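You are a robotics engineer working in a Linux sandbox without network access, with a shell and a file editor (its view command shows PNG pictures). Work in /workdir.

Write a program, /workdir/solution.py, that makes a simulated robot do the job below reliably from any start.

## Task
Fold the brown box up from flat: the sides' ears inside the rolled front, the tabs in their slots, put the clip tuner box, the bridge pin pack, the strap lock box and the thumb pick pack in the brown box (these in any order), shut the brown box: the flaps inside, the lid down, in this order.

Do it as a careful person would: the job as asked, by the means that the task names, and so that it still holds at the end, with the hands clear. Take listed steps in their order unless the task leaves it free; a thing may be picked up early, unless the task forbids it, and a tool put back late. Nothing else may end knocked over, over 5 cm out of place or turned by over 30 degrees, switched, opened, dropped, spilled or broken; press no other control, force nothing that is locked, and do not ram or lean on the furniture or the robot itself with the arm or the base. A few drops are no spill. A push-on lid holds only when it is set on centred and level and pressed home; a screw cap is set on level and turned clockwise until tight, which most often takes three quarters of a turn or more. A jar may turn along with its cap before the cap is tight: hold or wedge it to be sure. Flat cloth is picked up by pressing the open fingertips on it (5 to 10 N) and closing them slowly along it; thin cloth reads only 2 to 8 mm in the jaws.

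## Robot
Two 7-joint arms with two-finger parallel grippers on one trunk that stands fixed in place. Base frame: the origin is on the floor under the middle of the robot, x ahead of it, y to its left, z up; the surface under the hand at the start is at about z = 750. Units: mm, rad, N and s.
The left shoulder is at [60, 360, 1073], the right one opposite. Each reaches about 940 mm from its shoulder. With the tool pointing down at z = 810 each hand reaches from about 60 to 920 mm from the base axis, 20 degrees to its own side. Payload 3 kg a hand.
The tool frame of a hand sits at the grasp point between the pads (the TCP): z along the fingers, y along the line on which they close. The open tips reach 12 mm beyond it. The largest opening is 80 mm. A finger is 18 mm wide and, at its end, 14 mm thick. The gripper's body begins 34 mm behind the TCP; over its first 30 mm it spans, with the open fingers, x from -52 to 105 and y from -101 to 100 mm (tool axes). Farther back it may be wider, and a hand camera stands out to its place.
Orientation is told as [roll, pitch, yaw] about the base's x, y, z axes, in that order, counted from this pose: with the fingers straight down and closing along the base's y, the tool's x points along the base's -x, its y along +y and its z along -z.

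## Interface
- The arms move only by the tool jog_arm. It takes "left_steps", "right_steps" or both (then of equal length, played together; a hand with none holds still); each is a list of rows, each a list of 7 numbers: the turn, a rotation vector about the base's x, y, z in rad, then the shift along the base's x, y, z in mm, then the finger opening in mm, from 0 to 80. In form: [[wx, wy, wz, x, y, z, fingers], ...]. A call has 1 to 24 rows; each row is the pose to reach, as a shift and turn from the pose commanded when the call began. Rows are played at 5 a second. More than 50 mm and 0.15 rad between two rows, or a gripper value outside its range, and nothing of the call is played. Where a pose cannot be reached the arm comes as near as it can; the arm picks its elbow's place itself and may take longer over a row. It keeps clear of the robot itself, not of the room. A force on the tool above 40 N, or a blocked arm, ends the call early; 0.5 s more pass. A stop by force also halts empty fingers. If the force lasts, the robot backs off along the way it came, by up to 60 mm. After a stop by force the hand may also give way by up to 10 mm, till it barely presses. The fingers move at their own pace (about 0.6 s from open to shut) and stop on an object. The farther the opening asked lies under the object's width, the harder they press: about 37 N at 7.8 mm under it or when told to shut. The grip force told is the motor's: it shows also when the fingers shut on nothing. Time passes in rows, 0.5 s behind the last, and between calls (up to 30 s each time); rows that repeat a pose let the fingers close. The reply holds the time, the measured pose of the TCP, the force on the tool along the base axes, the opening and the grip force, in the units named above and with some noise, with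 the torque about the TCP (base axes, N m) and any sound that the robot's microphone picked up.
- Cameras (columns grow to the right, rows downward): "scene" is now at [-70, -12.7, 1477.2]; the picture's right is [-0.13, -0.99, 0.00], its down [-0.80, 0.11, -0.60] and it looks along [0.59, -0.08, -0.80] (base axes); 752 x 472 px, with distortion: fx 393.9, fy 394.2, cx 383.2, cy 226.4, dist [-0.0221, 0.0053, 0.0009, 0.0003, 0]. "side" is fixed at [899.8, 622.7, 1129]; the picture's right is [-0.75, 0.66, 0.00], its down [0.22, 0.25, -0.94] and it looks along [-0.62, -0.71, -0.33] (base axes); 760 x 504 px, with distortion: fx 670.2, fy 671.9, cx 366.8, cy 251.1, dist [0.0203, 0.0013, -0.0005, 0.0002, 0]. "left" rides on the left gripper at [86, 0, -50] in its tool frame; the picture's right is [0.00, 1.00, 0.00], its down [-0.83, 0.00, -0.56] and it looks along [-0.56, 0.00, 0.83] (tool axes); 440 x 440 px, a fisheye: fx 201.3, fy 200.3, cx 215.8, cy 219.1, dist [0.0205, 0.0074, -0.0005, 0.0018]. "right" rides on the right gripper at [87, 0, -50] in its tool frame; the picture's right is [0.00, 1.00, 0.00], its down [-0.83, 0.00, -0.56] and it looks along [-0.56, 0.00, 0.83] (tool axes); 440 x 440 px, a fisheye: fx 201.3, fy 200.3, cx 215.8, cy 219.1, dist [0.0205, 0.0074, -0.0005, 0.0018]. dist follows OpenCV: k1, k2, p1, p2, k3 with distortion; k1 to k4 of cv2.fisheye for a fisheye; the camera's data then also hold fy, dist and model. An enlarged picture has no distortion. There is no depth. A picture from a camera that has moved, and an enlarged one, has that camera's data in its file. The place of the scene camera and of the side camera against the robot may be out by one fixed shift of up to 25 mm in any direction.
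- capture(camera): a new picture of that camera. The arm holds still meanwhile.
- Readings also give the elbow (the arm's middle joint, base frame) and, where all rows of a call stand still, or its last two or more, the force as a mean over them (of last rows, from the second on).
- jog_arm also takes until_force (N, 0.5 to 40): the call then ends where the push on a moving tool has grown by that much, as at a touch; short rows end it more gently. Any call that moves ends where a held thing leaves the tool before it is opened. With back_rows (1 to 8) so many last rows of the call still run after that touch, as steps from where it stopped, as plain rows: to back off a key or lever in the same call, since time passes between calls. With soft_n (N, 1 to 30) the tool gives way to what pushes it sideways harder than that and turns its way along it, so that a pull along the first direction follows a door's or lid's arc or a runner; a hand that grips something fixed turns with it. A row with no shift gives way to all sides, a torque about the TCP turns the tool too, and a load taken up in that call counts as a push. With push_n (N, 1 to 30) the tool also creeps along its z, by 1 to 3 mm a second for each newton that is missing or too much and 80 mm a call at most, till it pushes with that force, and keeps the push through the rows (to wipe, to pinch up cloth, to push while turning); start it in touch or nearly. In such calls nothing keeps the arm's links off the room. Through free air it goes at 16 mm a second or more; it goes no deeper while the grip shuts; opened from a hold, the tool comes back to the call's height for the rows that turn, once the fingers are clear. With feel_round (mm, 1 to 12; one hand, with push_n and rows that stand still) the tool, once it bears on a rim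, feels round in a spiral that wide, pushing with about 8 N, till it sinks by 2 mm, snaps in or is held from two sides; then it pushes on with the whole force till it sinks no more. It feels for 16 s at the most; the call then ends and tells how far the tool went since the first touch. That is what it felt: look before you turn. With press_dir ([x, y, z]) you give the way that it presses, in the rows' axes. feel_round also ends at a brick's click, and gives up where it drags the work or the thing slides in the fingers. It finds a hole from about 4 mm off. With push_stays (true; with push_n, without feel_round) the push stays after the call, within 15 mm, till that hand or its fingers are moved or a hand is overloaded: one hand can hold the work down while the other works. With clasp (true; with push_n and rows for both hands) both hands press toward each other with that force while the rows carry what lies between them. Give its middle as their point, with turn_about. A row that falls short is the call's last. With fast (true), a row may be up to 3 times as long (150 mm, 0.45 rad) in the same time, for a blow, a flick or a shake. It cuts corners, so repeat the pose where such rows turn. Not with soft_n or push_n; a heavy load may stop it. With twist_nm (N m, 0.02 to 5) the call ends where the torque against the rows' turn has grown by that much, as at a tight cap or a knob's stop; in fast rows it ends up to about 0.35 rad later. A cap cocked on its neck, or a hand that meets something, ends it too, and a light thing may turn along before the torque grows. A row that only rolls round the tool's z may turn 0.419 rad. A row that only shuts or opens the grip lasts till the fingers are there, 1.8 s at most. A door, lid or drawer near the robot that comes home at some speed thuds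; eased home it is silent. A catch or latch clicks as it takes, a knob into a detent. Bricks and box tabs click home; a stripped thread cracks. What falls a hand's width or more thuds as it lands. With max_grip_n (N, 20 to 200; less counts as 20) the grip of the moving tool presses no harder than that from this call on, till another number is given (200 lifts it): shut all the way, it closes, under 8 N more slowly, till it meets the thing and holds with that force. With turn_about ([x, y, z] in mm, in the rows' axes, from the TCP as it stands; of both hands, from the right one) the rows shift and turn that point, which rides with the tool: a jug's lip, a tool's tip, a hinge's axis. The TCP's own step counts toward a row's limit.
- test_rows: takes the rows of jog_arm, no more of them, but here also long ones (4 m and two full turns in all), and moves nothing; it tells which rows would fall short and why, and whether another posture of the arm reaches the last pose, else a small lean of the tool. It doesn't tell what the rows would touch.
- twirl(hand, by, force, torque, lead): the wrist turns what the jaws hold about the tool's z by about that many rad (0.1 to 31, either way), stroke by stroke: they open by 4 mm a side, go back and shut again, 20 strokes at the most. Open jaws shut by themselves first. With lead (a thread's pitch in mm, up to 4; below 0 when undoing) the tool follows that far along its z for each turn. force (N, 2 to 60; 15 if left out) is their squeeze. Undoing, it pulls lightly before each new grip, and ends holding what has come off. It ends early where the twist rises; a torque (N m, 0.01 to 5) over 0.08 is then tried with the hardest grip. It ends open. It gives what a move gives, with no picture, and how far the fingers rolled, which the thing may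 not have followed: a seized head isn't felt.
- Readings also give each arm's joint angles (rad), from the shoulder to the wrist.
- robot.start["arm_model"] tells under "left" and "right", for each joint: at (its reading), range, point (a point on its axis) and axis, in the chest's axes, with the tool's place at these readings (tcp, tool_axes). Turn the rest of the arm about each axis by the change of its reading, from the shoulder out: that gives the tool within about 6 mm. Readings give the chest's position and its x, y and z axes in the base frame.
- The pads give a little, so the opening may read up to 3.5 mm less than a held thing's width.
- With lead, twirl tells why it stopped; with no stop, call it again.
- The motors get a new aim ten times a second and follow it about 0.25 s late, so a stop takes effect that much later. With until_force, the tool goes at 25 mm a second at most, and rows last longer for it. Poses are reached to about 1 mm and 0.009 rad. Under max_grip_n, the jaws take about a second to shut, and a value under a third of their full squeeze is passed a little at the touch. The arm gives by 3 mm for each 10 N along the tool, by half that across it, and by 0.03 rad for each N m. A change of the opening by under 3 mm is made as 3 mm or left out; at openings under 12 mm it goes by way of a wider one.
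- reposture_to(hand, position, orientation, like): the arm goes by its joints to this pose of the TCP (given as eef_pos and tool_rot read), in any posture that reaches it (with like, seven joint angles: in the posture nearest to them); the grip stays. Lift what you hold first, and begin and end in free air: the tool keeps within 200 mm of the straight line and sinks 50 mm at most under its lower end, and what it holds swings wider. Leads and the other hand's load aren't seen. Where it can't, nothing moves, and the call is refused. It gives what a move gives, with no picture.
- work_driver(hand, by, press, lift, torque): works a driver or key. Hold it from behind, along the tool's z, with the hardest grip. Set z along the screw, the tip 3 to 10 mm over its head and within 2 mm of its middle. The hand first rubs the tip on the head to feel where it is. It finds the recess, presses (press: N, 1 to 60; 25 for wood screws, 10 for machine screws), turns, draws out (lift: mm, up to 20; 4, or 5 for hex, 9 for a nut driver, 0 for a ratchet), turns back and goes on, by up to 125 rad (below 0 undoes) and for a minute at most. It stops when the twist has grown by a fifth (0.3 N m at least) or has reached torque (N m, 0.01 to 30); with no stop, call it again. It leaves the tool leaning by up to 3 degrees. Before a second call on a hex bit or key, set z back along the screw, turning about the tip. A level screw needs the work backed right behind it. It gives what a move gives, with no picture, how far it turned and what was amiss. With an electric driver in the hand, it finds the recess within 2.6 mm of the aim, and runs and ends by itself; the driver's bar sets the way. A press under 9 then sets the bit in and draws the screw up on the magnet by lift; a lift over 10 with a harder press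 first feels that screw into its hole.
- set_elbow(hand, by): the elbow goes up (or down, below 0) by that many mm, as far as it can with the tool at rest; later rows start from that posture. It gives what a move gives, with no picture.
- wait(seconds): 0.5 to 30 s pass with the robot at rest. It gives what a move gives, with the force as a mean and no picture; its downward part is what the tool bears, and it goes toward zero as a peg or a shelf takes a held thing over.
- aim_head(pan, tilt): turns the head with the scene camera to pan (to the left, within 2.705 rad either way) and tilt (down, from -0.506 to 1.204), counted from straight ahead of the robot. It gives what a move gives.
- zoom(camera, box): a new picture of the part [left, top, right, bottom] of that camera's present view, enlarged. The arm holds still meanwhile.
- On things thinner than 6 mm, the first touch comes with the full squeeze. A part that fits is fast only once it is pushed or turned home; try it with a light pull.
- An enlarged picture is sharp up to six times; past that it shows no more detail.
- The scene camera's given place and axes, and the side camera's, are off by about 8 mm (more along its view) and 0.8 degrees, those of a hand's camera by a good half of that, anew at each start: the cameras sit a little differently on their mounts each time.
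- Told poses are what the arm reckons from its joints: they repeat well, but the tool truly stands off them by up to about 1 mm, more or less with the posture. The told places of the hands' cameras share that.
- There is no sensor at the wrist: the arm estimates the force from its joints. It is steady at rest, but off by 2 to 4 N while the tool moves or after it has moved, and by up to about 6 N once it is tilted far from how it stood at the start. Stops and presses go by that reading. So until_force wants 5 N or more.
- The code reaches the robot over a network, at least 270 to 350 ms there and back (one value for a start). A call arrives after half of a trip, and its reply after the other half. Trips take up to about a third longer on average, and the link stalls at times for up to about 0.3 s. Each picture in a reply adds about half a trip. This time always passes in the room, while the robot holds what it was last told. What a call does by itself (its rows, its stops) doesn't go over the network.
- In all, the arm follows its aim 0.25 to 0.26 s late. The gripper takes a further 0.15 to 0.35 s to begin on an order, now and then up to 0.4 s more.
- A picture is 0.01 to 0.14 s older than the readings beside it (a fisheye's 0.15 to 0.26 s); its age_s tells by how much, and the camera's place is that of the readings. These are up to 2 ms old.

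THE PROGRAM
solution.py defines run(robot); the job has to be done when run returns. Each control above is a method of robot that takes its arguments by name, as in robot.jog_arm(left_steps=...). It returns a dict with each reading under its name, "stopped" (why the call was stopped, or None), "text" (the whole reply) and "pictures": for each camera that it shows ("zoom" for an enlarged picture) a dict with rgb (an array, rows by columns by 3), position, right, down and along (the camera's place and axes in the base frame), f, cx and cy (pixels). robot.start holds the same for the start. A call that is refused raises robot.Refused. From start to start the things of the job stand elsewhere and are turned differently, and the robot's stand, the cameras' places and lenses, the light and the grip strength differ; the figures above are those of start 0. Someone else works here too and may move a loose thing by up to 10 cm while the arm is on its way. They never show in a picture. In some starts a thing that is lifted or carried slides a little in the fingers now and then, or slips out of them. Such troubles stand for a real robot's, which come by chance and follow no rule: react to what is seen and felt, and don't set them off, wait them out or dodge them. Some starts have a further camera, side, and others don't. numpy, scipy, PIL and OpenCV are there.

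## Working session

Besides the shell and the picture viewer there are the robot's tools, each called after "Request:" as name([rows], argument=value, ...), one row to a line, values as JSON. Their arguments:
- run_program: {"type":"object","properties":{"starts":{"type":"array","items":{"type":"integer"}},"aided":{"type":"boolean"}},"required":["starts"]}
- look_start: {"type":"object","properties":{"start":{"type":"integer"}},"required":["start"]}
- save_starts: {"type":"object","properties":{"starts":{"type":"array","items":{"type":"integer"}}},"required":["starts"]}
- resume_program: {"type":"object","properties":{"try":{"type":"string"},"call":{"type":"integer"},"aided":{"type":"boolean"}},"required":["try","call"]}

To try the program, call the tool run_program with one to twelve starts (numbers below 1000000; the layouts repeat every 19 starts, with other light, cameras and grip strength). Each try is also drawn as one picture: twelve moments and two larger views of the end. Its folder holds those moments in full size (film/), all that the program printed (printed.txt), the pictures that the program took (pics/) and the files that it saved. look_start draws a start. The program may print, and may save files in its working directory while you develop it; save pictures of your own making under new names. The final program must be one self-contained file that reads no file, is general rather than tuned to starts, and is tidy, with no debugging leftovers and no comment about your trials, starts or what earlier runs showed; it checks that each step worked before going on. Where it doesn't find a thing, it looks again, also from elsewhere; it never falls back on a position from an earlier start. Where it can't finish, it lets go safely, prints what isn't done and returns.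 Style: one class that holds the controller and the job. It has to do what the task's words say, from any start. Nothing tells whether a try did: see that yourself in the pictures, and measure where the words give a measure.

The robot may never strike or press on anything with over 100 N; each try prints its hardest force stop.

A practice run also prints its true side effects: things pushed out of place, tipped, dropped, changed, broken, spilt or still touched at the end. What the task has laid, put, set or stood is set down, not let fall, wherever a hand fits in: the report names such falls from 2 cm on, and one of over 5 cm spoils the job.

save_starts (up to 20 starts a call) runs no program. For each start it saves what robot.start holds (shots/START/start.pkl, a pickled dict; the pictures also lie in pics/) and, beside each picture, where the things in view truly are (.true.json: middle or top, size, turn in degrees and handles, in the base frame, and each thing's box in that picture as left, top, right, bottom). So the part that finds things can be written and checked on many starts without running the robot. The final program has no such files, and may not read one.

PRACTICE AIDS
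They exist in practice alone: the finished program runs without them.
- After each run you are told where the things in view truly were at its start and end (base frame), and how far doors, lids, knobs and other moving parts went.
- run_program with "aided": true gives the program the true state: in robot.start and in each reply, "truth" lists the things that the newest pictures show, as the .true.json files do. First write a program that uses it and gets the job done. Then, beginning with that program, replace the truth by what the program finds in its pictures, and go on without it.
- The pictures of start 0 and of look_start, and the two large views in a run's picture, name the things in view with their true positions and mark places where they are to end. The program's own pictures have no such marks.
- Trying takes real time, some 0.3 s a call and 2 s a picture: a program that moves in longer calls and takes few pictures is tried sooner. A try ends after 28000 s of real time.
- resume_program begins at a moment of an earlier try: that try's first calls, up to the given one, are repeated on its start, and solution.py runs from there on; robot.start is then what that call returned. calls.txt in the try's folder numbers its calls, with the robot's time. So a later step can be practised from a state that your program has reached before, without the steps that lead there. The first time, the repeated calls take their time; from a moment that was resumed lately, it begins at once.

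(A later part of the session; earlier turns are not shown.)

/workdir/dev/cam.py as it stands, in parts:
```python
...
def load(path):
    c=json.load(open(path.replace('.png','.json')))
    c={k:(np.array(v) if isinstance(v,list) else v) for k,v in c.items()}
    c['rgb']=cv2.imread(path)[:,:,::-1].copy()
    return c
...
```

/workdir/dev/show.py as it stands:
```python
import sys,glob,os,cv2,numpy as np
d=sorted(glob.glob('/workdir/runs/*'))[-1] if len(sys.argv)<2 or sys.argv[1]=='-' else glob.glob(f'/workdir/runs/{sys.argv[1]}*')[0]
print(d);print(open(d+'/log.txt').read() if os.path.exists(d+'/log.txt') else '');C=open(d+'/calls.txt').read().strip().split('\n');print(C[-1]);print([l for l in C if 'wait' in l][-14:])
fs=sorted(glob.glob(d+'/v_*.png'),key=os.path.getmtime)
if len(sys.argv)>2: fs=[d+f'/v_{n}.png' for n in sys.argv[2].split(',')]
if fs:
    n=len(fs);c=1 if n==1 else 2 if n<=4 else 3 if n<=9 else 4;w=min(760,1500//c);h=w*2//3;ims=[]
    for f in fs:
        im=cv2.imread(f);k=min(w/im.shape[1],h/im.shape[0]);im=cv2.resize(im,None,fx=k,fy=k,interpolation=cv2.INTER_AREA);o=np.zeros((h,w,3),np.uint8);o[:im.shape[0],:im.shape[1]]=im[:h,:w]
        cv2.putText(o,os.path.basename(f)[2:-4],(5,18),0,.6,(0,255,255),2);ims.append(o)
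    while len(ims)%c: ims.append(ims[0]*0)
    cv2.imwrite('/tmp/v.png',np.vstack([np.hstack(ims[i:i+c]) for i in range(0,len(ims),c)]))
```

```bash
cd /workdir; awk '/^def flap/{f=1} /^def lidpt/{f=0} f' runs/058_start0/solution.py; cat fin/t3.py; cat runs/059_start0/calls.txt | awk '{print $1,$2,$3,$4,$5,$6}' | tail -3; cat runs/059_start0/log.txt
```

```text
def flap(b,rep,pitch=30,top=120,yaw=0):
    G=(A(0,-88.3,32),tool(0),0)
    def box(q,t): return up(turn(q,-93,t,0),t*.6)
    def K(t,f,l=0,w=0,back=0): return box(turn(turn((A(0,YP+27+back,1.4),rx(-90)@tool(yaw),w),YP,f),YL,l),t)
    mv(b,left=[(A(0,330,330),tool(yaw,30,BACK),50),K(pitch,0,0,50,50)]);joints(b,'flap0')
    b.go(right=[box(G,t) for t in arc(0,pitch,7)],left=[K(pitch,0,0,50,50)],v=40)
    b.go(left=[K(pitch,0,0,50)],v=25);b.go(left=[K(pitch,0)]*2);rep('grip')
    k=np.linspace(0,1,9)[1:]
    b.go(right=[box(G,pitch*(1-u)) for u in k],left=[K(pitch*(1-u),70*u,8*u) for u in k],v=48)
    b.go(right=[wid(G,30)]*2+[wid(up(G,70),30),wid(up(G,100,(0,-80)),30)])
    b.go(left=[K(0,f,8) for f in arc(70,top,7)]+[K(0,top,8)]*8);rep('twist');joints(b,'twist')
    b.go(left=[K(0,f,8) for f in arc(top,62,7)]+[K(0,62,8,20)]*2+[K(0,62,8,20,60)])
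def main(b):
    def rep(t): b.look('side',(0,100,70),330,name=t);b.state(t);b.hand('right')
    roll(b,rep);b.mark('roll');ears(b,1,rep,z=23,lean=22,held=True);b.mark('be')
    flap(b,rep);home(b);seek(b,name='free');b.mark('flap')
import pickle,sys,time,json,glob
from P import *
def tyaw(T):
    if 'lid flap' in T and 'inner wall' in T: d=np.subtract(T['lid flap']['pivot'],T['inner wall']['pivot']);return np.degrees(np.arctan2(-d[0],d[1]))
    return T['brown box']['yaw']
if __name__=='__main__':
  for s in range(19):
    S=pickle.load(open(f'/workdir/shots/{s}/start.pkl','rb'));T={t['name'].replace('brown box ',''):t for f in glob.glob(f'/workdir/shots/{s}/pics/*.true.json') for t in json.load(open(f))['things']}
    t=time.time();v=make_view('scene',S['pictures']['scene']);box=search_box([v],dict(x=500,y=-50,yaw=0),350,66);box,_,q=fit_box([v],box,['x','y','yaw']);b=T['brown box']
    print(s,np.round(v['colour'],2),np.round([box['x']-b['centre'][0],box['y']-b['centre'][1],box['yaw']-tyaw(T)]),round(q,2),round(time.time()-t,1),end=' ; ')
  print()
  for s in (1,5,6,16):
    D,T0,T=pickle.load(open(f'/workdir/runs/060_start{s}/data.pkl','rb'));b=T0['brown box']
    box=dict(x=b['centre'][0]+13,y=b['centre'][1]-24,yaw=b['yaw']+2);V=[make_view(c,p) for c,bx,p,m in D[:-1] if not bx and c!='scene']
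    t=time.time();box=search_box(V[:2],box,120,30)
    f,E,q=fit_box(V,box,['x','y','yaw'],HANDS,(20,12,8,5,3,3));V=[corrected(v,E[v['camera']]) for v in V]
    print(s,np.round([f['x']-b['centre'][0],f['y']-b['centre'][1],f['yaw']-tyaw(T)],2),round(q,2),round(time.time()-t,1),*[np.round(E[c],1) for c in E],[np.round(v['colour'],2).tolist() for v in V])
    g,e=find_edge(V[:2],f);print('  edge',round(g),{k:round(float(v),1) for k,v in e.items()},round(time.time()-t,1))
    for n in GOODS:
        o=[]
        for v in V:
            c=to_base(e,(170,-270 if v['camera']==RIGHT else 400,0));sc,p=find_good(v,n,c,230);o.append(f"{sc:.2f} ({p['x']-T[n]['centre'][0]:.0f},{p['y']-T[n]['centre'][1]:.0f},{(p['yaw']-T[n]['yaw']+90)%180-90:.0f})")
        print('  ',n,*o,round(time.time()-t,1))
197 365.1 s jog_arm  
198 371.0 s wait  
199 371.3 s zoom  
resumed uns/058_start0/cmd.pkl 295.8
  J flap0 299.1 -0.5 -0.4 0.6 2.7 1.5 1.3 -0.8 | -1.5 -0.8 2.0 2.6 1.4 0.7 -0.7 |
  S grip lifl=-0 inwa=91 frwa=90 wato=89 lfrea=90 rfrea=90 lsi=89 li=-2 rsi=89 lliwi=88 box[  1. -12.  66.] y3.0 t29
  H  left [2.000e-01 2.823e+02 2.363e+02] w 2.6 F [ 2.1 -3.4 -0.2] q56 [1.573, 1.143]
  H  right [   0.7 -104.4   48.9] w 9.3 F [ 0.5 -0.1  0.6] q56 [1.539, 1.059]
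  S raise lifl=16 inwa=91 frwa=90 wato=89 lfrea=90 rfrea=90 li=36 lsi=89 rsi=89 lliwi=88 box[1. 1. 5.] y3.0 t2
  H  left [ -0.  221.2 209.1] w 2.6 F [ 2.4 -0.9 -2.6] q56 [0.808, 0.794]
  H  right [  0.4 -87.6  32.9] w 9.3 F [-0.6 -0.1  1.5] q56 [1.401, 0.747]
  S twist lifl=117 li=14 lliwi=88 rliwi=88 wato=88 frwa=89 inwa=91 lfrea=90 rfrea=90 bawa=5 box[3. 1. 9.] y3.0 t5
  H  left [ -0.3 292.5  63.5] w 2.6 F [-0.6 -1.2  0.4] q56 [0.442, 1.063]
  H  right [  -0.3 -168.1  132.6] w 30.4 F [ 0.5  0.8 -0.3] q56 [1.068, 0.848]
  J twist 318.5 -1.2 -1.0 2.0 2.2 0.4 1.1 0.5 | -1.3 -0.7 1.5 2.7 1.1 0.8 -0.7 |
  J home 326.8 -0.6 -0.3 0.9 2.6 0.3 0.7 -1.5 | -1.2 -0.4 1.3 2.6 0.6 0.8 -2.0 |
  S free lifl=61 wato=88 rfrea=90 frwa=89 inwa=91 lfrea=90 rliwi=88 li=13 lliwi=88 rsi=89 box[1. 1. 1.] y3.0 t0
MARK flap t 328.7
  J lid0 330.7 -0.3 -0.1 0.8 2.7 1.1 0.5 -2.0 | -2.0 -0.4 2.2 2.4 1.2 0.9 -2.4 |
  S l1 rfrea=90 lifl=62 li=51 rsi=90 inwa=91 wato=88 frwa=89 rliwi=88 lliwi=88 lfrea=90 box[0. 0. 2.] y3.0 t0
  H  left [  0.9  43.  176.7] w 0.0 F [ 0.7 -1.3  1.8] q56 [0.211, 0.302]
  H  right [ 69.8 -59.6  39.3] w 2.6 F [ 1.3 -2.   2.3] q56 [1.447, 0.915]
  S l2 li=43 rfrea=90 rsi=90 inwa=91 wato=88 frwa=89 lliwi=88 rliwi=88 lifl=62 lfrea=90 box[0. 0. 2.] y3.0 t0
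  H  left [-1.000e-01  9.100e+01  1.553e+02] w 79.7 F [ 2.2 -3.6  0.5] q56 [0.834, 0.22]
  H  right [ 69.8 -59.7  39.2] w 2.6 F [ 1.6 -2.2  2.4] q56 [1.447, 0.913]
  J l2 341.1 0.2 0.3 0.6 2.3 0.8 0.2 0.1 | -2.1 -0.6 2.3 2.3 1.4 0.9 -2.5 |
  S l3 rfrea=90 li=59 rsi=90 bawa=78 rbaea=90 lbaea=90 inwa=91 wato=88 frwa=89 rliwi=88 box[0. 0. 1.] y3.0 t0
  H  left [ 0.7 90.5 88.2] w 80.0 F [ 3.6 -3.9  7.6] q56 [1.121, -0.012]
  H  right [ 69.8 -59.8  39.1] w 2.6 F [ 3.1 -1.7  2.3] q56 [1.449, 0.913]
  S l4 wato=88 bawa=90 lifl=62 lbaea=90 rbaea=90 frwa=89 li=66 inwa=91 rfrea=90 lfrea=90 box[  0. -12.   1.] y2.0 t0
  H  left [-0.1 64.1 71.6] w 79.7 F [ 1.5 -0.8  2.5] q56 [0.817, 0.138]
  H  right [   0.6 -135.3   82. ] w 0.0 F [ 0.1 -0.6  0. ] q56 [0.983, 0.534]
  S l5 wato=88 lifl=109 inwa=91 frwa=89 bawa=88 lfrea=90 rfrea=90 lbaea=90 rbaea=90 li=69 box[  0. -10.   1.] y2.0 t0
  H  left [-0.1 64.7 71.4] w 79.7 F [0.9 0.9 2.9] q56 [0.82, 0.133]
  H  right [ -0.  -88.6  66.9] w 0.0 F [ 0.2 -2.9  1.8] q56 [1.152, 0.548]
  S l6 wato=88 lifl=111 inwa=91 frwa=89 bawa=90 lfrea=90 rfrea=90 li=69 lbaea=90 rbaea=90 box[  2. -13.   1.] y2.0 t0
  H  left [ 1.8 60.5 75.7] w 78.7 F [-2.3 14.7 21.3] q56 [0.569, 0.264]
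  H  right [  0.1 -92.2  66. ] w 0.0 F [ 2.3 -8.8 -3. ] q56 [1.168, 0.559]
  S l7 bawa=87 lbaea=89 rbaea=89 li=83 lifl=91 wato=88 lliwi=88 rliwi=88 frwa=89 inwa=91 box[  2. -15.   1.] y2.0 t0
  H  left [ 0.2 58.7 65. ] w 79.7 F [ 4.1 -0.1  0.2] q56 [0.532, 0.278]
  H  right [-1.000e-01 -1.513e+02  1.197e+02] w 0.0 F [0.4 0.3 0.4] q56 [0.777, 0.576]
  S l8 bawa=88 lbaea=90 rbaea=90 li=94 wato=88 lliwi=88 rliwi=88 lsi=90 frwa=89 inwa=91 box[  2. -15.   1.] y2.0 t0
  H  left [ 0.  55.  59.8] w 80.0 F [ 2.6 -1.5  2.5] q56 [0.284, 0.487]
  H  right [ 1.000e-01 -1.512e+02  1.196e+02] w 0.0 F [0.6 0.6 0.2] q56 [0.777, 0.576]
  S l9 wato=88 frwa=89 inwa=91 lifl=86 lfrea=90 rfrea=90 bawa=88 li=94 lbaea=90 rbaea=90 box[  2. -15.   1.] y2.0 t0
  H  left [-1.000e-01  6.330e+01  1.394e+02] w 79.7 F [ 2.4 -0.6  0.4] q56 [0.204, 0.625]
  H  right [ 1.000e-01 -1.512e+02  1.196e+02] w 0.0 F [0.6 0.9 0.6] q56 [0.777, 0.576]
  J home 365.1 0.9 -0.2 -0.6 2.6 -0.2 0.7 -1.1 | -1.2 -0.5 1.3 2.6 0.6 0.8 -2.0 |
  S end wato=88 rfrea=90 frwa=89 inwa=91 lifl=86 lfrea=90 li=94 rsi=90 rliwi=88 lsi=90 box[  2. -15.   1.] y2.0 t0
```

```bash
cd /workdir; ls runs/059_start0 runs/059_start0/film | head -60; python3 - <<'E'
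import json,glob
for f in sorted(glob.glob('/workdir/shots/0/pics/*.true.json'))[:1]:
    d=json.load(open(f))
    for t in d['things']: print(t)
E
python3 dev/show.py 059 >/dev/null
```

```text
runs/059_start0:
calls.txt
cmd.pkl
film
film.png
log.txt
pics
printed.txt
solution.py
v_end.png
v_free.png
v_grip.png
v_l1.png
v_l2.png
v_l3.png
v_l4.png
v_l5.png
v_l6.png
v_l7.png
v_l8.png
v_l9.png
v_raise.png
v_twist.png

runs/059_start0/film:
00_250s.png
01_264s.png
02_264s.png
03_278s.png
04_294s.png
05_311s.png
06_311s.png
07_329s.png
08_347s.png
09_371s.png
10_371s.png
11_372s.png
{'name': 'brown box', 'centre': [470.0, -182.0, 751.0], 'size': [138.0, 183.0, 3.0], 'yaw': 3.0, 'tilt': 0, 'foot_top_z': [750.0, 753.0], 'box': [-6, 16, 119, 135]}
{'name': 'clip tuner box', 'centre': [413.0, -466.0, 759.0], 'size': [62.0, 45.0, 18.0], 'yaw': -106.0, 'tilt': 0, 'foot_top_z': [750.0, 768.0]}
{'name': 'brown box inside', 'top': [470.0, -181.0, 753.0], 'size': [111.0, 146.0], 'yaw': 3.0}
{'name': 'bridge pin pack', 'centre': [383.0, 216.0, 758.0], 'size': [55.0, 36.0, 16.0], 'yaw': -86.0, 'tilt': 0, 'foot_top_z': [750.0, 766.0], 'box': [241, -17, 287, 13]}
{'name': 'strap lock box', 'centre': [568.0, -462.0, 759.0], 'size': [56.0, 42.0, 18.0], 'yaw': 48.0, 'tilt': 0, 'foot_top_z': [750.0, 768.0], 'box': [-18, 128, 3, 162]}
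{'name': 'thumb pick pack', 'centre': [511.0, 246.0, 758.0], 'size': [50.0, 40.0, 17.0], 'yaw': -52.0, 'tilt': 0, 'foot_top_z': [750.0, 767.0], 'box': [257, 46, 303, 88]}
{'name': 'brown box inner wall', 'centre': [480.0, -355.0, 751.0], 'handles': [[481.0, -372.0, 751.0]], 'moves': 'turns', 'axis': [-1.0, -0.06, 0.0], 'pivot': [479.0, -330.0, 751.0], 'now': 0.0, 'shut_open': [90.0, 0.0], 'box': [-14, 63, 36, 139]}
{'name': 'brown box wall top', 'centre': [478.0, -327.0, 751.0], 'moves': 'turns', 'axis': [-1.0, -0.06, 0.0], 'pivot': [478.0, -324.0, 751.0], 'now': -0.0, 'shut_open': [90.0, 0.0], 'box': [-14, 59, 39, 139]}
{'name': 'brown box right front ear', 'centre': [571.0, -294.0, 751.0], 'handles': [[568.0, -317.0, 751.0]], 'moves': 'turns', 'axis': [-1.0, -0.06, 0.0], 'pivot': [570.0, -265.0, 751.0], 'now': -0.0, 'shut_open': [90.0, 0.0], 'box': [12, 118, 40, 148]}
{'name': 'brown box front wall', 'centre': [477.0, -299.0, 751.0], 'moves': 'turns', 'axis': [-1.0, -0.06, 0.0], 'pivot': [475.0, -274.0, 751.0], 'now': -0.0, 'shut_open': [90.0, 0.0], 'box': [-14, 43, 57, 140]}
{'name': 'cross screwdriver', 'centre': [645.0, 120.0, 765.0], 'size': [204.0, 34.0, 31.0], 'yaw': -97.0, 'tilt': 0, 'foot_top_z': [750.0, 781.0], 'handles': [[652.0, 176.0, 765.0]], 'box': [147, 135, 264, 160]}
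{'name': 'brown box left front ear', 'centre': [383.0, -305.0, 751.0], 'handles': [[394.0, -327.0, 751.0]], 'moves': 'turns', 'axis': [-1.0, -0.06, 0.0], 'pivot': [381.0, -276.0, 751.0], 'now': -0.0, 'shut_open': [90.0, 0.0], 'box': [9, 46, 25, 67]}
{'name': 'largest hex key', 'centre': [727.0, 130.0, 765.0], 'handles': [[736.0, 86.0, 765.0]], 'moves': 'turns', 'axis': [-0.98, -0.21, 0.0], 'pivot': [718.0, 168.0, 765.0], 'now': -0.0, 'shut_open': [0.0, 180.0], 'box': [184, 179, 234, 192]}
{'name': 'microfibre cloth', 'centre': [737.0, -402.0, 753.0], 'corners': [[864.0, -509.0, 753.0], [843.0, -271.0, 753.0], [602.0, -290.0, 753.0], [623.0, -528.0, 754.0]], 'top_z': 755.0, 'own_corners': [[602.0, -290.0, 753.0], [623.0, -528.0, 754.0], [864.0, -509.0, 753.0], [843.0, -271.0, 753.0]], 'lies_open': 1.0, 'box': [-17, 135, 74, 238]}
{'name': 'second hex key', 'centre': [733.0, 136.0, 765.0], 'handles': [[742.0, 93.0, 765.0]], 'moves': 'turns', 'axis': [-0.98, -0.21, 0.0], 'pivot': [725.0, 170.0, 765.0], 'now': -0.0, 'shut_open': [0.0, 180.0], 'box': [188, 182, 236, 194]}
{'name': 'third hex key', 'centre': [737.0, 141.0, 765.0], 'handles': [[746.0, 101.0, 765.0]], 'moves': 'turns', 'axis': [-0.98, -0.21, 0.0], 'pivot': [731.0, 171.0, 765.0], 'now': -0.0, 'shut_open': [0.0, 180.0], 'box': [192, 186, 236, 196]}
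```

View /tmp/v.png

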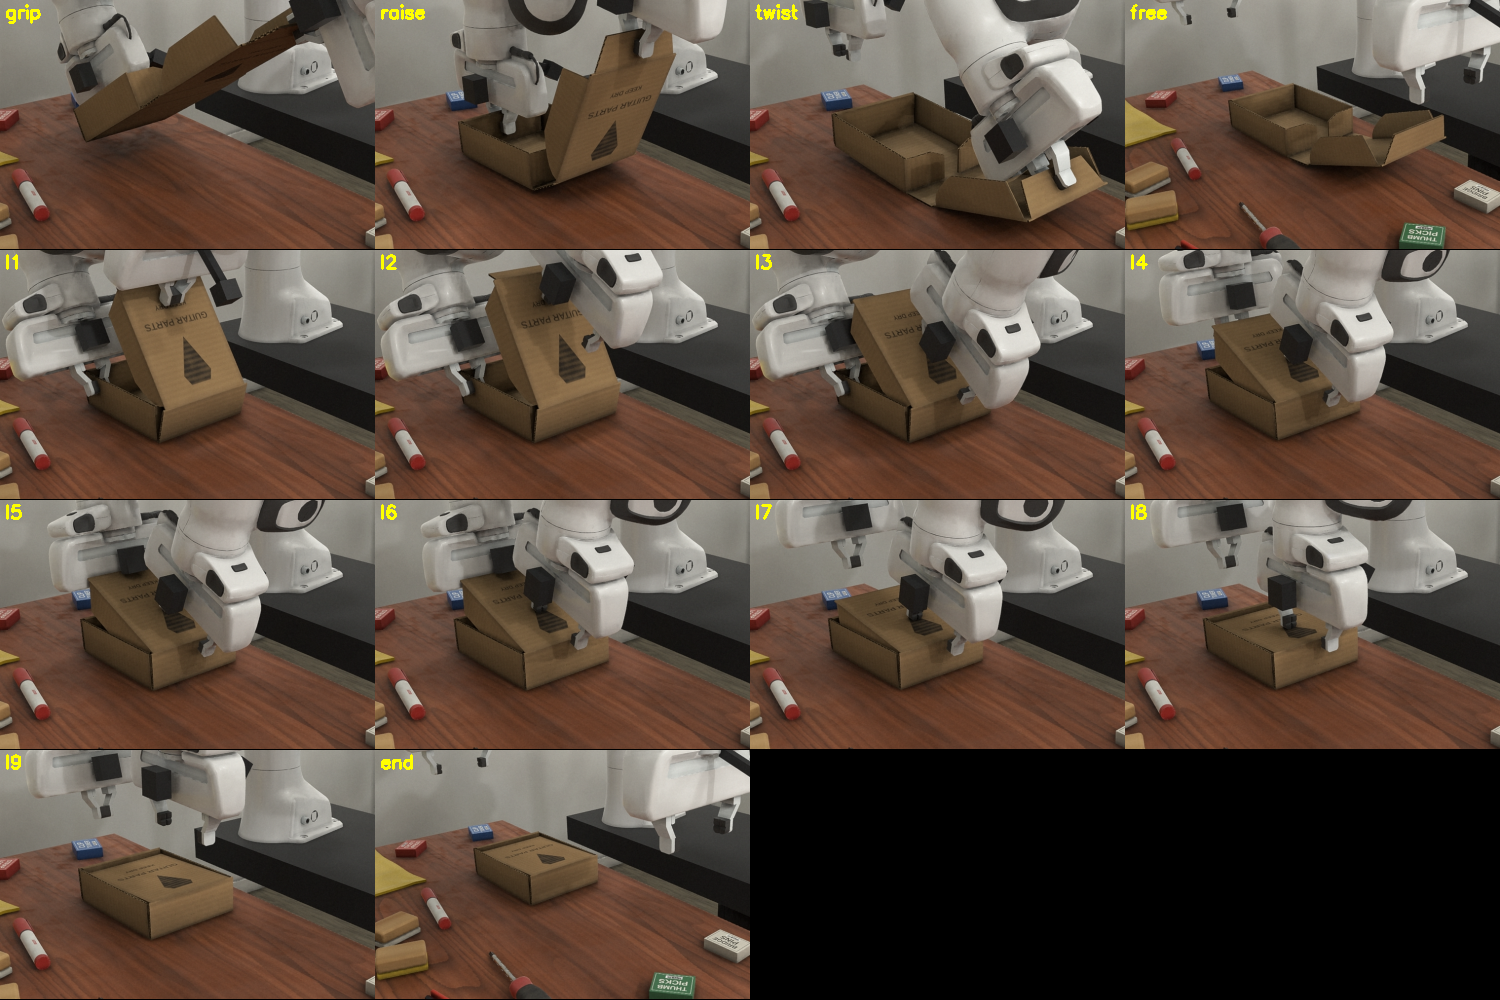

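View /workdir/start0/pics/000_scene.png

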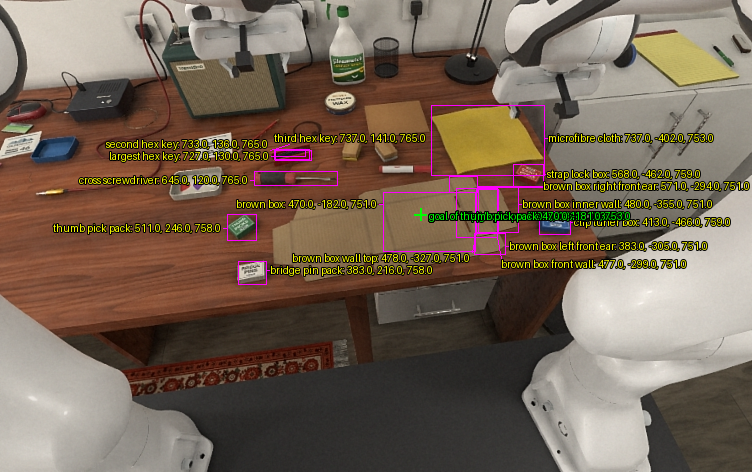

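```bash
cd /workdir; for r in 040 041 042 043; do echo "== $r"; awk '/^def main/{f=1} f' runs/${r}_start0/solution.py; head -1 runs/${r}_start0/log.txt; done; cat runs/043_start0/log.txt | cut -c1-220 | head -50; echo; cat runs/044_start0/log.txt | cut -c1-220 | head -40
```

```text
== 040
def main(b):
    def rep(t): b.look('side',(0,100,50),300,name=t);both(b,t)
    seek(b)
    near_side(b,rep);seek(b)
    inward(b,35,rep);seek(b);b.mark('in')
    tilt(b,1,HX,30,80,14,rep);seek(b);b.mark('z')
    squeeze1(b,HX,SD,10,80,15,rep);seek(b,name='s1free');lift(b,'left',60);lift(b,'right',60);b.mark('s1')
    tilt(b,1,WX,240,60,5,rep,top=50,y=72,tag='zw1');seek(b,p=(0,160,30));b.mark('zw1')
    tilt(b,-1,WX,240,60,5,rep,top=50,y=72,tag='zw2');seek(b,p=(0,160,30),name='free');b.mark('zw2')
resumed uns/039_start0/cmd.pkl 11.4
== 041
def main(b):
    def rep(t): b.look('side',(0,100,50),300,name=t);both(b,t)
    seek(b);a=ang(b,'left side');b.go(right=[touch((-HX,70,1.4),NEAR,a,SD,25,80,bite=-26)]);home(b)
    tilt(b,1,HX,30,80,14,rep);seek(b);b.mark('z')
    squeeze1(b,HX,SD,10,80,15,rep);home(b);seek(b,name='s1free');b.mark('s1')
    tilt(b,1,WX,240,60,5,rep,top=50,y=72,tag='zw1');seek(b,p=(0,160,30));b.mark('zw1')
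    tilt(b,-1,WX,240,60,5,rep,top=50,y=72,tag='zw2');seek(b,p=(0,160,30),name='free');b.mark('zw2')
resumed uns/040_start0/cmd.pkl 30.8
== 042
def main(b):
    def rep(t): b.look('side',(0,100,50),300,name=t);both(b,t)
    seek(b);joints(b,'start')
    for h,like in(('right',[0,0,0,2.3,0,.8,1.5]),):
        b.take(b.r.reposture_to(hand=h,position=b.last[h+'_eef_pos'],orientation=b.last[h+'_tool_rot'],like=like));b.sync(h);joints(b,'repost')
    squeeze1(b,HX,SD,10,80,15,rep,z0=6,z1=8);home(b);seek(b,name='s1free');b.mark('s1')
    tilt(b,1,WX,240,60,5,rep,top=50,y=72,tag='zw1');seek(b,p=(0,160,30));b.mark('zw1')
    tilt(b,-1,WX,240,60,5,rep,top=50,y=72,tag='zw2');seek(b,p=(0,160,30),name='free');b.mark('zw2')
resumed uns/041_start0/cmd.pkl 54.5
== 043
def main(b):
    def rep(t): b.look('side',(0,100,50),300,name=t);both(b,t)
    seek(b);joints(b,'start')
    squeeze1(b,HX,SD,10,80,15,rep,z0=6,z1=8);home(b);seek(b,name='s1free');b.mark('s1')
    tilt(b,1,WX,240,60,5,rep,top=50,y=72,tag='zw1');seek(b,p=(0,160,30));b.mark('zw1')
    tilt(b,-1,WX,240,60,5,rep,top=50,y=72,tag='zw2');seek(b,p=(0,160,30),name='free');b.mark('zw2')
resumed uns/041_start0/cmd.pkl 54.5
resumed uns/041_start0/cmd.pkl 54.5
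  S  inwa=0 lifl=0 wato=0 frwa=1 lfrea=-0 rfrea=0 li=-1 lliwi=0 rliwi=2 lsi=44 box[0. 0. 1.] y0.0 t0
  J start 54.5 -0.3 -0.3 0.7 2.7 0.3 0.7 -1.4 | -0.6 -0.3 0.6 2.8 0.3 0.7 -1.9 |
  J enter 59.5 0.3 1.0 0.7 1.3 -0.5 1.2 -2.2 | -0.5 -0.2 1.6 3.0 1.1 0.1 0.0 |
  S s1 lsi=80 rsi=58 rbaea=0 lfrea=-0 lbaea=1 frwa=1 bawa=2 rfrea=0 wato=0 box[-10.   0.   5.] y1.0 t3
  H  left [96.2 27.3 34.7] w 80.0 F [21.1  0.6 19.5] q56 [-0.541, 0.995]
  H  right [-90.7  -5.5  22.6] w 79.4 F [-25.7  -1.4   0.6] q56 [1.787, 0.407]
  J home 72.3 -0.4 -0.2 0.7 2.6 0.2 0.7 -1.4 | -0.8 -0.2 0.8 2.6 0.3 0.7 -1.8 |
  S s1free inwa=0 rfrea=0 wato=0 lifl=0 frwa=0 lfrea=-0 rliwi=1 li=-2 rsi=28 box[-6. -1.  1.] y1.0 t0
MARK s1 t 74.2
  J enter 78.5 -0.1 0.5 0.6 2.2 -0.4 0.6 -2.3 | -0.6 -0.6 2.1 2.8 1.6 0.1 -0.1 |
  S zw1 rliwi=40 lbaea=1 li=9 lsi=53 bawa=0 lifl=0 rbaea=6 lliwi=0 lfrea=-0 box[42.  1. 64.] y2.0 t44
  H  left [ 81.  238.1  16.6] w 59.8 F [-0.5 -0.3 21. ] q56 [-0.536, 0.529]
  H  right [-34.2  71.4 116.3] w 0.0 F [-5.2  0.4  0.3] q56 [2.042, 0.197]
  J home 93.0 -0.4 -0.2 0.8 2.6 0.2 0.7 -1.4 | -0.8 -0.3 0.8 2.7 0.3 0.7 -1.8 |
  S  inwa=0 wato=0 rfrea=0 lifl=0 frwa=0 lfrea=-0 rliwi=13 li=-1 rsi=28 box[ 5. -1.  1.] y2.0 t0
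MARK zw1 t 94.8
  J enter 99.6 -1.0 -0.4 2.0 2.7 0.8 0.4 0.3 | -0.2 0.8 0.7 1.7 -0.3 1.2 0.6 |
  S zw2 lliwi=42 rbaea=2 li=3 rsi=39 bawa=1 lifl=0 lbaea=3 rliwi=13 rfrea=0 lsi=44 box[-37.  -2.  57.] y0.0 t46
  H  left [-80.6 239.7  16.5] w 60.2 F [-6.6  1.7 27.2] q56 [1.178, 0.283]
  H  right [ 36.6  72.3 118.2] w 0.0 F [ 7.  -0.3  4.1] q56 [-0.129, 1.389]
  J home 115.9 -0.5 -0.2 0.8 2.6 0.3 0.7 -1.4 | -0.6 -0.2 0.6 2.6 0.2 0.7 -1.8 |
  S free rfrea=0 inwa=0 wato=0 lifl=0 frwa=0 lfrea=-0 rliwi=13 li=-1 rsi=28 box[-6. -2.  1.] y1.0 t0
MARK zw2 t 117.7

resumed uns/041_start0/cmd.pkl 54.5
  S  inwa=0 lifl=0 wato=0 frwa=1 lfrea=-0 rfrea=0 li=-1 lliwi=0 rliwi=2 lsi=44 box[0. 0. 1.] y0.0 t0
  J enter 59.5 0.2 1.0 0.7 1.3 -0.5 1.2 -2.2 | -1.5 -0.4 2.4 2.7 0.9 0.0 0.1 |
  S f rsi=98 rbaea=0 bawa=0 lsi=44 lbaea=1 frwa=1 li=-0 rfrea=0 rliwi=1 box[0. 0. 1.] y0.0 t0
  H  left [76.4 55.5 49.2] w 0.0 F [ 5.1 -3.1  1.6] q56 [-0.48, 0.976]
  H  right [-14.9  54.9  16.8] w 79.7 F [ 3.2  1.7 29.6] q56 [1.571, -0.065]
  J home 72.7 -0.4 -0.2 0.8 2.6 0.2 0.7 -1.4 | -0.8 -0.3 0.8 2.6 0.3 0.7 -1.8 |
  S  rfrea=0 inwa=0 wato=0 lifl=0 frwa=1 lfrea=-0 rliwi=1 li=-0 rsi=50 box[-1. -1.  1.] y0.0 t0
MARK f t 74.5
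  J enter 78.8 -0.1 0.5 0.6 2.2 -0.4 0.6 -2.3 | -0.6 -0.7 2.0 2.8 1.6 0.2 -0.1 |
  S zw1 rliwi=52 lbaea=1 li=5 lsi=52 bawa=1 lifl=0 rbaea=4 lliwi=0 rsi=54 box[49. -1. 66.] y2.0 t56
  H  left [ 82.4 238.9  16.9] w 59.5 F [ 0.5  1.  18.4] q56 [-0.529, 0.546]
  H  right [-13.2  72.5 128. ] w 0.0 F [-4.7  0.7  1.5] q56 [2.061, 0.264]
  J home 93.6 -0.4 -0.2 0.8 2.6 0.2 0.7 -1.4 | -0.9 -0.3 0.9 2.6 0.3 0.7 -1.8 |
  S  inwa=0 rfrea=0 wato=0 lifl=0 frwa=1 lfrea=-0 rliwi=18 li=-2 rsi=50 box[ 4. -2.  1.] y2.0 t0
MARK zw1 t 95.5
  J enter 100.1 -1.1 -0.4 2.1 2.7 0.7 0.3 0.3 | -2.0 -0.8 2.3 1.7 0.7 1.3 -0.0 |
  S zw2 lliwi=51 rbaea=1 li=7 rsi=55 bawa=1 lifl=0 lbaea=6 rliwi=18 lsi=51 rfrea=0 box[-49.   0.  69.] y1.0 t55
  H  left [-80.  239.4  16.6] w 59.8 F [-5.5  0.6 25.9] q56 [1.114, 0.255]
  H  right [ 17.1  71.7 125.8] w 0.0 F [ 6.  -2.   1.7] q56 [0.63, 1.625]
  J home 115.3 -0.4 -0.2 0.8 2.6 0.2 0.7 -1.4 | -1.0 -0.3 1.0 2.6 0.4 0.7 -1.9 |
  S  rfrea=0 inwa=0 wato=0 lifl=0 frwa=0 lfrea=-0 rliwi=18 li=-1 rsi=50 box[0. 0. 1.] y2.0 t0
MARK zw2 t 117.1
  J enter 121.4 -0.2 0.7 0.7 1.9 -0.4 0.9 -2.4 | -1.1 -0.9 2.1 2.2 1.1 0.5 0.2 |
  S fw1 rliwi=98 li=0 lliwi=18 lifl=0 bawa=1 rbaea=1 lbaea=1 box[0. 0. 3.] y2.0 t1
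  H  left [ 73.9 240.6  40.7] w 39.7 F [ 5.3 -2.3  1.5] q56 [-0.578, 0.803]
  H  right [-14.9 240.3  17. ] w 79.7 F [-4.8 -2.9 22.3] q56 [1.204, 0.45]
  S fw2 lliwi=94 li=0 rliwi=50 lifl=0 bawa=1 lbaea=1 rbaea=1 lsi=44 rsi=50 box[ 3. -1.  3.] y2.0 t1
  H  left [ 18.5 239.2  16.7] w 79.7 F [ 0.3 -0.1 21. ] q56 [-0.585, 0.71]
  H  right [-73.  240.2  38.4] w 39.7 F [-7.5  0.4 -0.4] q56 [1.189, 0.421]
MARK fw t 141.3
  ! stopped in row 13 (left hand): the force on the tool passed its limit at 45 N (the readings are from after the 
  S ABORT lliwi=80 rliwi=72 li=-2 lbaea=1 lifl=0 rbaea=1 bawa=4 box[ 5.  5. 10.] y2.0 t5
  H  left [ 78.5 248.3  35.5] w 59.8 F [ 4.2 -1.7  0.3] q56 [-0.531, 0.841]
  H  right [-76.  237.9  25.3] w 59.8 F [-3.1  0.2  1.5] q56 [1.246, 0.419]
```

```bash
cd /workdir; cat runs/048_start0/log.txt runs/049_start0/log.txt runs/051_start0/log.txt runs/058_start0/log.txt | cut -c1-200; cat dev/kin.py
```

```text
resumed uns/044_start0/cmd.pkl 117.1
  J enter 122.1 -0.2 0.4 0.7 2.3 -0.2 0.7 -2.4 | -0.7 -0.9 2.0 2.5 1.3 0.5 0.3 |
  S fw2 lliwi=159 li=0 rliwi=18 lifl=0 lbaea=1 bawa=1 rbaea=1 lsi=44 rsi=50 box[ 5. -0.  3.] y2.0 t1
  H  left [ 32.1 262.9  16.9] w 59.8 F [-1.2 -0.3 20.5] q56 [-0.314, 0.639]
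  H  right [-46.4 217.8  21.7] w 19.8 F [-6.9  0.6  6.5] q56 [1.438, 0.461]
  S fw1 li=0 rliwi=160 lliwi=88 lifl=0 bawa=1 lbaea=1 rbaea=1 lsi=44 rsi=50 box[ 4. -0.  3.] y2.0 t1
  H  left [ 46.7 262.5  23.1] w 19.5 F [5.2 0.6 5.5] q56 [-0.288, 0.766]
  H  right [-15.4 217.2  17. ] w 60.2 F [-4.4 -3.5 22.2] q56 [1.396, 0.501]
  J home 151.1 -0.3 -0.2 0.7 2.6 0.2 0.7 -1.3 | -1.1 -0.3 1.1 2.6 0.5 0.7 -1.9 |
  S wfree rfrea=0 inwa=0 wato=0 lifl=0 frwa=0 lfrea=-0 rliwi=88 li=-1 lliwi=88 rsi=50 box[ 4. -0.  1.] y2.0 t0
MARK fw t 153.0
  J enter 157.8 0.2 0.8 0.7 1.7 -0.4 1.0 -2.1 | -0.5 -0.8 1.7 3.0 1.7 0.5 -0.4 |
  S fs2 lsi=156 rsi=50 bawa=2 lfrea=-62 rbaea=1 lbaea=-62 frwa=0 wato=0 rfrea=0 box[ 4. -1.  1.] y3.0 t0
  H  left [28.4 36.3 16.9] w 80.0 F [ 4.1 -1.  15.6] q56 [-0.436, 0.902]
  H  right [-42.4  -8.5  27. ] w 39.7 F [-13.4   0.2  18.1] q56 [2.049, 0.627]
  S fs1 rsi=154 lsi=83 rbaea=-55 bawa=2 frwa=0 rfrea=-55 lfrea=-29 lbaea=-29 wato=-0 box[ 3. -0.  1.] y3.0 t0
  H  left [47.4 37.8 30.7] w 40.3 F [14.6 -0.3 14.4] q56 [-0.382, 1.021]
  H  right [-15.7  -7.8  17. ] w 80.0 F [-2.   1.4 24.9] q56 [1.955, 0.611]
  J home 185.8 -0.3 -0.2 0.6 2.6 0.2 0.7 -1.3 | -1.3 -0.5 1.3 2.6 0.7 0.8 -2.1 |
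  S free rfrea=-26 inwa=0 lifl=0 wato=-0 frwa=0 lfrea=-29 rliwi=88 li=-1 lliwi=88 rsi=82 box[ 3. -0.  1.] y3.0 t0
MARK fs t 187.6
resumed uns/048_start0/cmd.pkl 187.6
  J ears 190.3 0.2 0.6 0.7 2.2 -0.6 0.6 -1.9 | -2.0 -0.6 2.1 2.3 1.1 0.8 -2.2 |
  S e-11 bawa=0 rfrea=153 rsi=81 frwa=0 rbaea=-26 lbaea=-29 wato=0 li=0 lsi=83 inwa=0 box[-0. -1.  1.] y3.0 t0
  H  left [  1.  119.4  15.1] w 80.0 F [-2.4  2.9 18.4] q56 [-0.705, 0.532]
  H  right [ 35.7 -58.3  32.1] w 0.0 F [-0.5 -2.4  2.1] q56 [1.328, 0.644]
  S e-1-1 bawa=0 lfrea=155 lsi=80 frwa=0 rbaea=-26 lbaea=-29 rfrea=84 wato=0 li=0 rsi=80 box[-0. -1.  1.] y3.0 t0
  H  left [  0.9 118.7  15.3] w 80.0 F [-0.8  1.5 20. ] q56 [-0.707, 0.532]
  H  right [-37.  -58.   32.4] w 0.0 F [ 1.4 -1.3  2.6] q56 [1.388, 0.447]
  J home 213.9 -0.6 -0.2 0.9 2.6 0.3 0.7 -1.4 | -2.3 0.2 2.3 2.6 -0.2 0.7 -1.4 |
  S free1 rfrea=84 inwa=0 wato=0 lifl=0 lfrea=85 frwa=0 rliwi=88 rsi=80 li=-0 lliwi=88 box[-0. -1.  1.] y3.0 t0
MARK e1 t 215.8
  J ears 218.5 0.0 0.7 0.7 1.9 -0.5 0.5 -0.6 | -2.0 -0.2 2.3 2.7 0.5 0.3 -3.4 |
  S e11 frwa=-0 rbaea=153 wato=-0 inwa=0 lfrea=85 rfrea=84 rsi=80 bawa=0 lsi=80 lbaea=-29 box[0. 0. 1.] y3.0 t0
  H  left [36.1 57.7 32.4] w 0.0 F [ 0.1 -3.   1.6] q56 [-0.553, 0.347]
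  H  right [  -0.2 -119.5   15.2] w 79.7 F [-5.  -0.3 23.8] q56 [0.803, 0.204]
  S e1-1 frwa=-0 lbaea=154 wato=-0 inwa=0 lfrea=85 rfrea=84 lsi=80 bawa=1 rbaea=84 rsi=79 box[0. 0. 1.] y3.0 t0
  H  left [-37.1  57.8  32.3] w 0.0 F [ 1.8 -2.5 -0.5] q56 [-0.59, 0.239]
  H  right [-1.000e-01 -1.195e+02  1.520e+01] w 79.7 F [-4.5 -0.2 23.7] q56 [0.805, 0.204]
  J home 241.6 -0.5 -0.2 0.9 2.6 0.3 0.7 -1.4 | -2.3 0.2 2.3 2.6 -0.2 0.7 -1.5 |
  S free2 rfrea=84 inwa=0 wato=-0 lifl=0 lfrea=85 frwa=0 rliwi=88 li=-1 rsi=79 lliwi=88 box[0. 0. 2.] y3.0 t0
MARK e2 t 243.4
resumed uns/049_start0/cmd.pkl 215.8
  J zf 217.9 -0.4 0.5 0.9 2.5 0.1 0.1 -1.3 | -2.0 -0.3 2.2 2.6 1.1 0.7 -2.5 |
  S zf frwa=48 wato=2 rliwi=90 inwa=0 rfrea=100 lfrea=100 li=-4 lifl=0 rsi=80 lsi=80 box[ -0. -30.  69.] y3.0 t48
  H  left [ 63.7 124.6 294. ] w 2.6 F [-3.6  0.3 -0.2] q56 [-0.468, 1.606]
  H  right [   0.6 -126.3   17.2] w 39.7 F [-4.6  0.9 30. ] q56 [1.422, 0.735]
  S free1 wato=1 inwa=0 frwa=18 rfrea=83 lfrea=84 rliwi=89 li=-1 lifl=0 lliwi=88 rsi=80 box[-0. -1.  1.] y3.0 t0
MARK zf t 234.8
  J fu 239.2 0.4 0.8 0.4 1.9 -0.0 0.2 -0.8 | -2.4 -0.4 2.2 2.5 1.2 1.0 -2.8 |
  S fu1 inwa=5 wato=6 rsi=90 rbaea=-26 frwa=90 lfrea=91 rfrea=90 bawa=1 lsi=80 box[0. 0. 2.] y3.0 t0
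  H  left [69.3 45.  37.3] w 2.6 F [ 2.7 -1.8 -0.7] q56 [-0.035, 0.246]
  H  right [  0.5 -97.7 100.6] w 0.0 F [ 0.6 -3.7  2.2] q56 [0.944, 0.548]
  S fu2 inwa=36 wato=86 frwa=90 rsi=90 rfrea=90 lfrea=93 rbaea=-26 lsi=89 bawa=2 box[0. 0. 1.] y3.0 t0
  H  left [69.1 44.8 37.2] w 2.6 F [ 3.1 -1.4 -0.5] q56 [-0.035, 0.246]
  H  right [  1.  -54.6  52.3] w 0.0 F [-0.6 -0.3  6.2] q56 [1.346, 0.689]
  S free2 rsi=90 rbaea=-26 inwa=17 wato=45 bawa=2 frwa=39 lfrea=85 rfrea=86 lsi=83 box[ 1. -1.  2.] y3.0 t0
  H  left [69.5 45.1 37.3] w 2.6 F [ 3.  -1.4 -0.6] q56 [-0.033, 0.244]
  H  right [   0.4 -188.8  105.5] w 0.0 F [-1.2  0.4  2.2] q56 [1.121, 0.967]
MARK fu t 251.9
resumed uns/051_start0/cmd.pkl 251.9
  J roll 253.8 0.4 0.8 0.4 1.9 -0.0 0.2 -0.8 | -1.6 -0.6 1.6 2.6 1.2 1.1 -1.0 |
  S r1 inwa=32 wato=86 frwa=90 lfrea=93 rsi=90 rfrea=90 rbaea=-26 lsi=89 bawa=2 box[ 1. -1.  1.] y3.0 t0
  H  right [  0.3 -73.3  43.5] w 44.5 F [-0.4 -0.9  3.6] q56 [1.436, 0.791]
  ! stopped in row 4 (right hand): the held thing left the tool 
  H pre right [ -0.1 -71.6  25.1] w 26.2 F [ 0.5 -1.4  5. ] q56 [1.421, 0.738]
  S close0 frwa=90 inwa=104 wato=76 lfrea=90 rfrea=90 rbaea=-26 lsi=89 rsi=89 bawa=2 rliwi=88 box[-0. 17.  1.] y3.0 t0
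  H  right [  0.2 -71.3  25.5] w 9.0 F [-0.3 -1.5  5.1] q56 [1.419, 0.74]
  S push frwa=90 inwa=102 wato=78 lfrea=90 rfrea=90 rbaea=-26 lsi=89 rsi=89 bawa=2 rliwi=88 box[-0. 17.  2.] y3.0 t0
  H  right [  0.2 -71.3  25.3] w 9.0 F [-5.9 -0.4 31.5] q56 [1.421, 0.738]
  !  ['heard: click, click']
  S palm inwa=90 frwa=90 wato=89 lfrea=90 rfrea=90 rbaea=-26 lsi=89 rsi=89 bawa=2 rliwi=88 box[ 1. 16.  1.] y3.0 t0
  H  right [  0.7 -71.   18.9] w 15.0 F [-4.6  1.5 21. ] q56 [1.45, 0.73]
  S r2 inwa=91 frwa=90 wato=89 lfrea=90 rfrea=90 rbaea=-26 lsi=89 rsi=89 bawa=2 rliwi=88 box[ 1. 17.  2.] y3.0 t0
  H  right [ -0.2 -71.7  32.1] w 9.3 F [0.3 0.5 0.2] q56 [1.398, 0.744]
MARK roll t 276.6
  S e11 inwa=91 frwa=90 wato=89 rbaea=156 lfrea=90 rfrea=90 rsi=89 bawa=2 lsi=89 lbaea=-28 box[1. 0. 2.] y3.0 t0
  H  right [ -0.1 -88.5  32.1] w 9.3 F [ 1.4  0.7 -0.3] q56 [1.398, 0.745]
  S e1-1 inwa=91 frwa=90 wato=89 lbaea=156 lfrea=90 rfrea=90 lsi=89 bawa=2 rbaea=85 rsi=89 box[-0.  0.  2.] y3.0 t0
  H  right [ -0.3 -88.4  32.1] w 9.3 F [0.3 0.1 0.2] q56 [1.398, 0.744]
MARK be t 295.8
  J flap0 299.1 -0.5 -0.4 0.7 2.7 1.5 1.3 -0.8 | -1.5 -0.8 2.0 2.6 1.4 0.7 -0.7 |
  S grip inwa=91 frwa=90 lifl=0 wato=89 lfrea=90 rfrea=90 lsi=89 li=-2 rsi=89 lliwi=88 box[  0. -13.  66.] y3.0 t29
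  H  right [  -0. -105.   49.] w 9.3 F [ 1.4 -0.2  0.9] q56 [1.539, 1.058]
  S twist lifl=121 li=2 lliwi=88 rliwi=88 wato=88 frwa=89 inwa=91 lfrea=90 rfrea=90 bawa=4 box[4. 0. 1.] y3.0 t0
  H  right [   0.  -168.1  132.6] w 30.4 F [ 0.2  0.7 -0.3] q56 [1.063, 0.85]
  J twist 314.6 0.9 0.4 -0.2 2.3 -0.5 1.0 1.1 | -1.3 -0.7 1.5 2.7 1.1 0.8 -0.7 |
  J home 323.3 -0.4 -0.2 0.8 2.6 0.2 0.7 -1.4 | -1.2 -0.4 1.3 2.6 0.6 0.8 -2.0 |
  S free wato=88 lifl=65 rfrea=90 frwa=89 inwa=91 lfrea=90 rliwi=88 li=-1 lliwi=88 rsi=89 box[-2.  0.  1.] y3.0 t0
MARK flap t 325.2
import pickle,json,numpy as np
from lib import *
def start(i): return pickle.load(open(f'/workdir/shots/{i}/start.pkl','rb'))
def truth(i):
    import glob
    T={}
    for f in glob.glob(f'/workdir/shots/{i}/pics/*.true.json'):
        for t in json.load(open(f))['things']: T[t['name']]=t
    return T
class Arm:
    def __init__(s,S,h):
        m=S['arm_model'][h];s.m=m;s.at,s.rng,s.pt,s.ax=(np.array(m[k],float) for k in('at','range','point','axis'));s.ax/=np.linalg.norm(s.ax,axis=1)[:,None]
        s.tcp=np.array(m['tcp']);s.R=np.array(m['tool_axes']).T;s.C=np.array(S['chest position']);s.CA=np.array(S['chest axes']).T
    def fk(s,q):
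        R=s.CA;t=s.C;P=[];Z=[]
        for k in range(7):
            P.append(R@s.pt[k]+t);Z.append(R@s.ax[k]);Q=rv(s.ax[k]*(q[k]-s.at[k]));t=t+R@(s.pt[k]-Q@s.pt[k]);R=R@Q
        p=R@s.tcp+t;J=np.array([[*np.cross(z,p-o)/300,*z] for o,z in zip(P,Z)]).T
        return p,R@s.R,J,np.array(P)
    def ik(s,q,p,R,n=60):
        for i in range(n):
            a,Q,J,_=s.fk(q);e=np.r_[(p-a)/300,lg(R@Q.T)];k=np.linalg.norm(e)
            if k<1e-4: break
            q=q+J.T@np.linalg.solve(J@J.T+1e-3*np.eye(6),e*min(1,.2/k))
        return q,k
```

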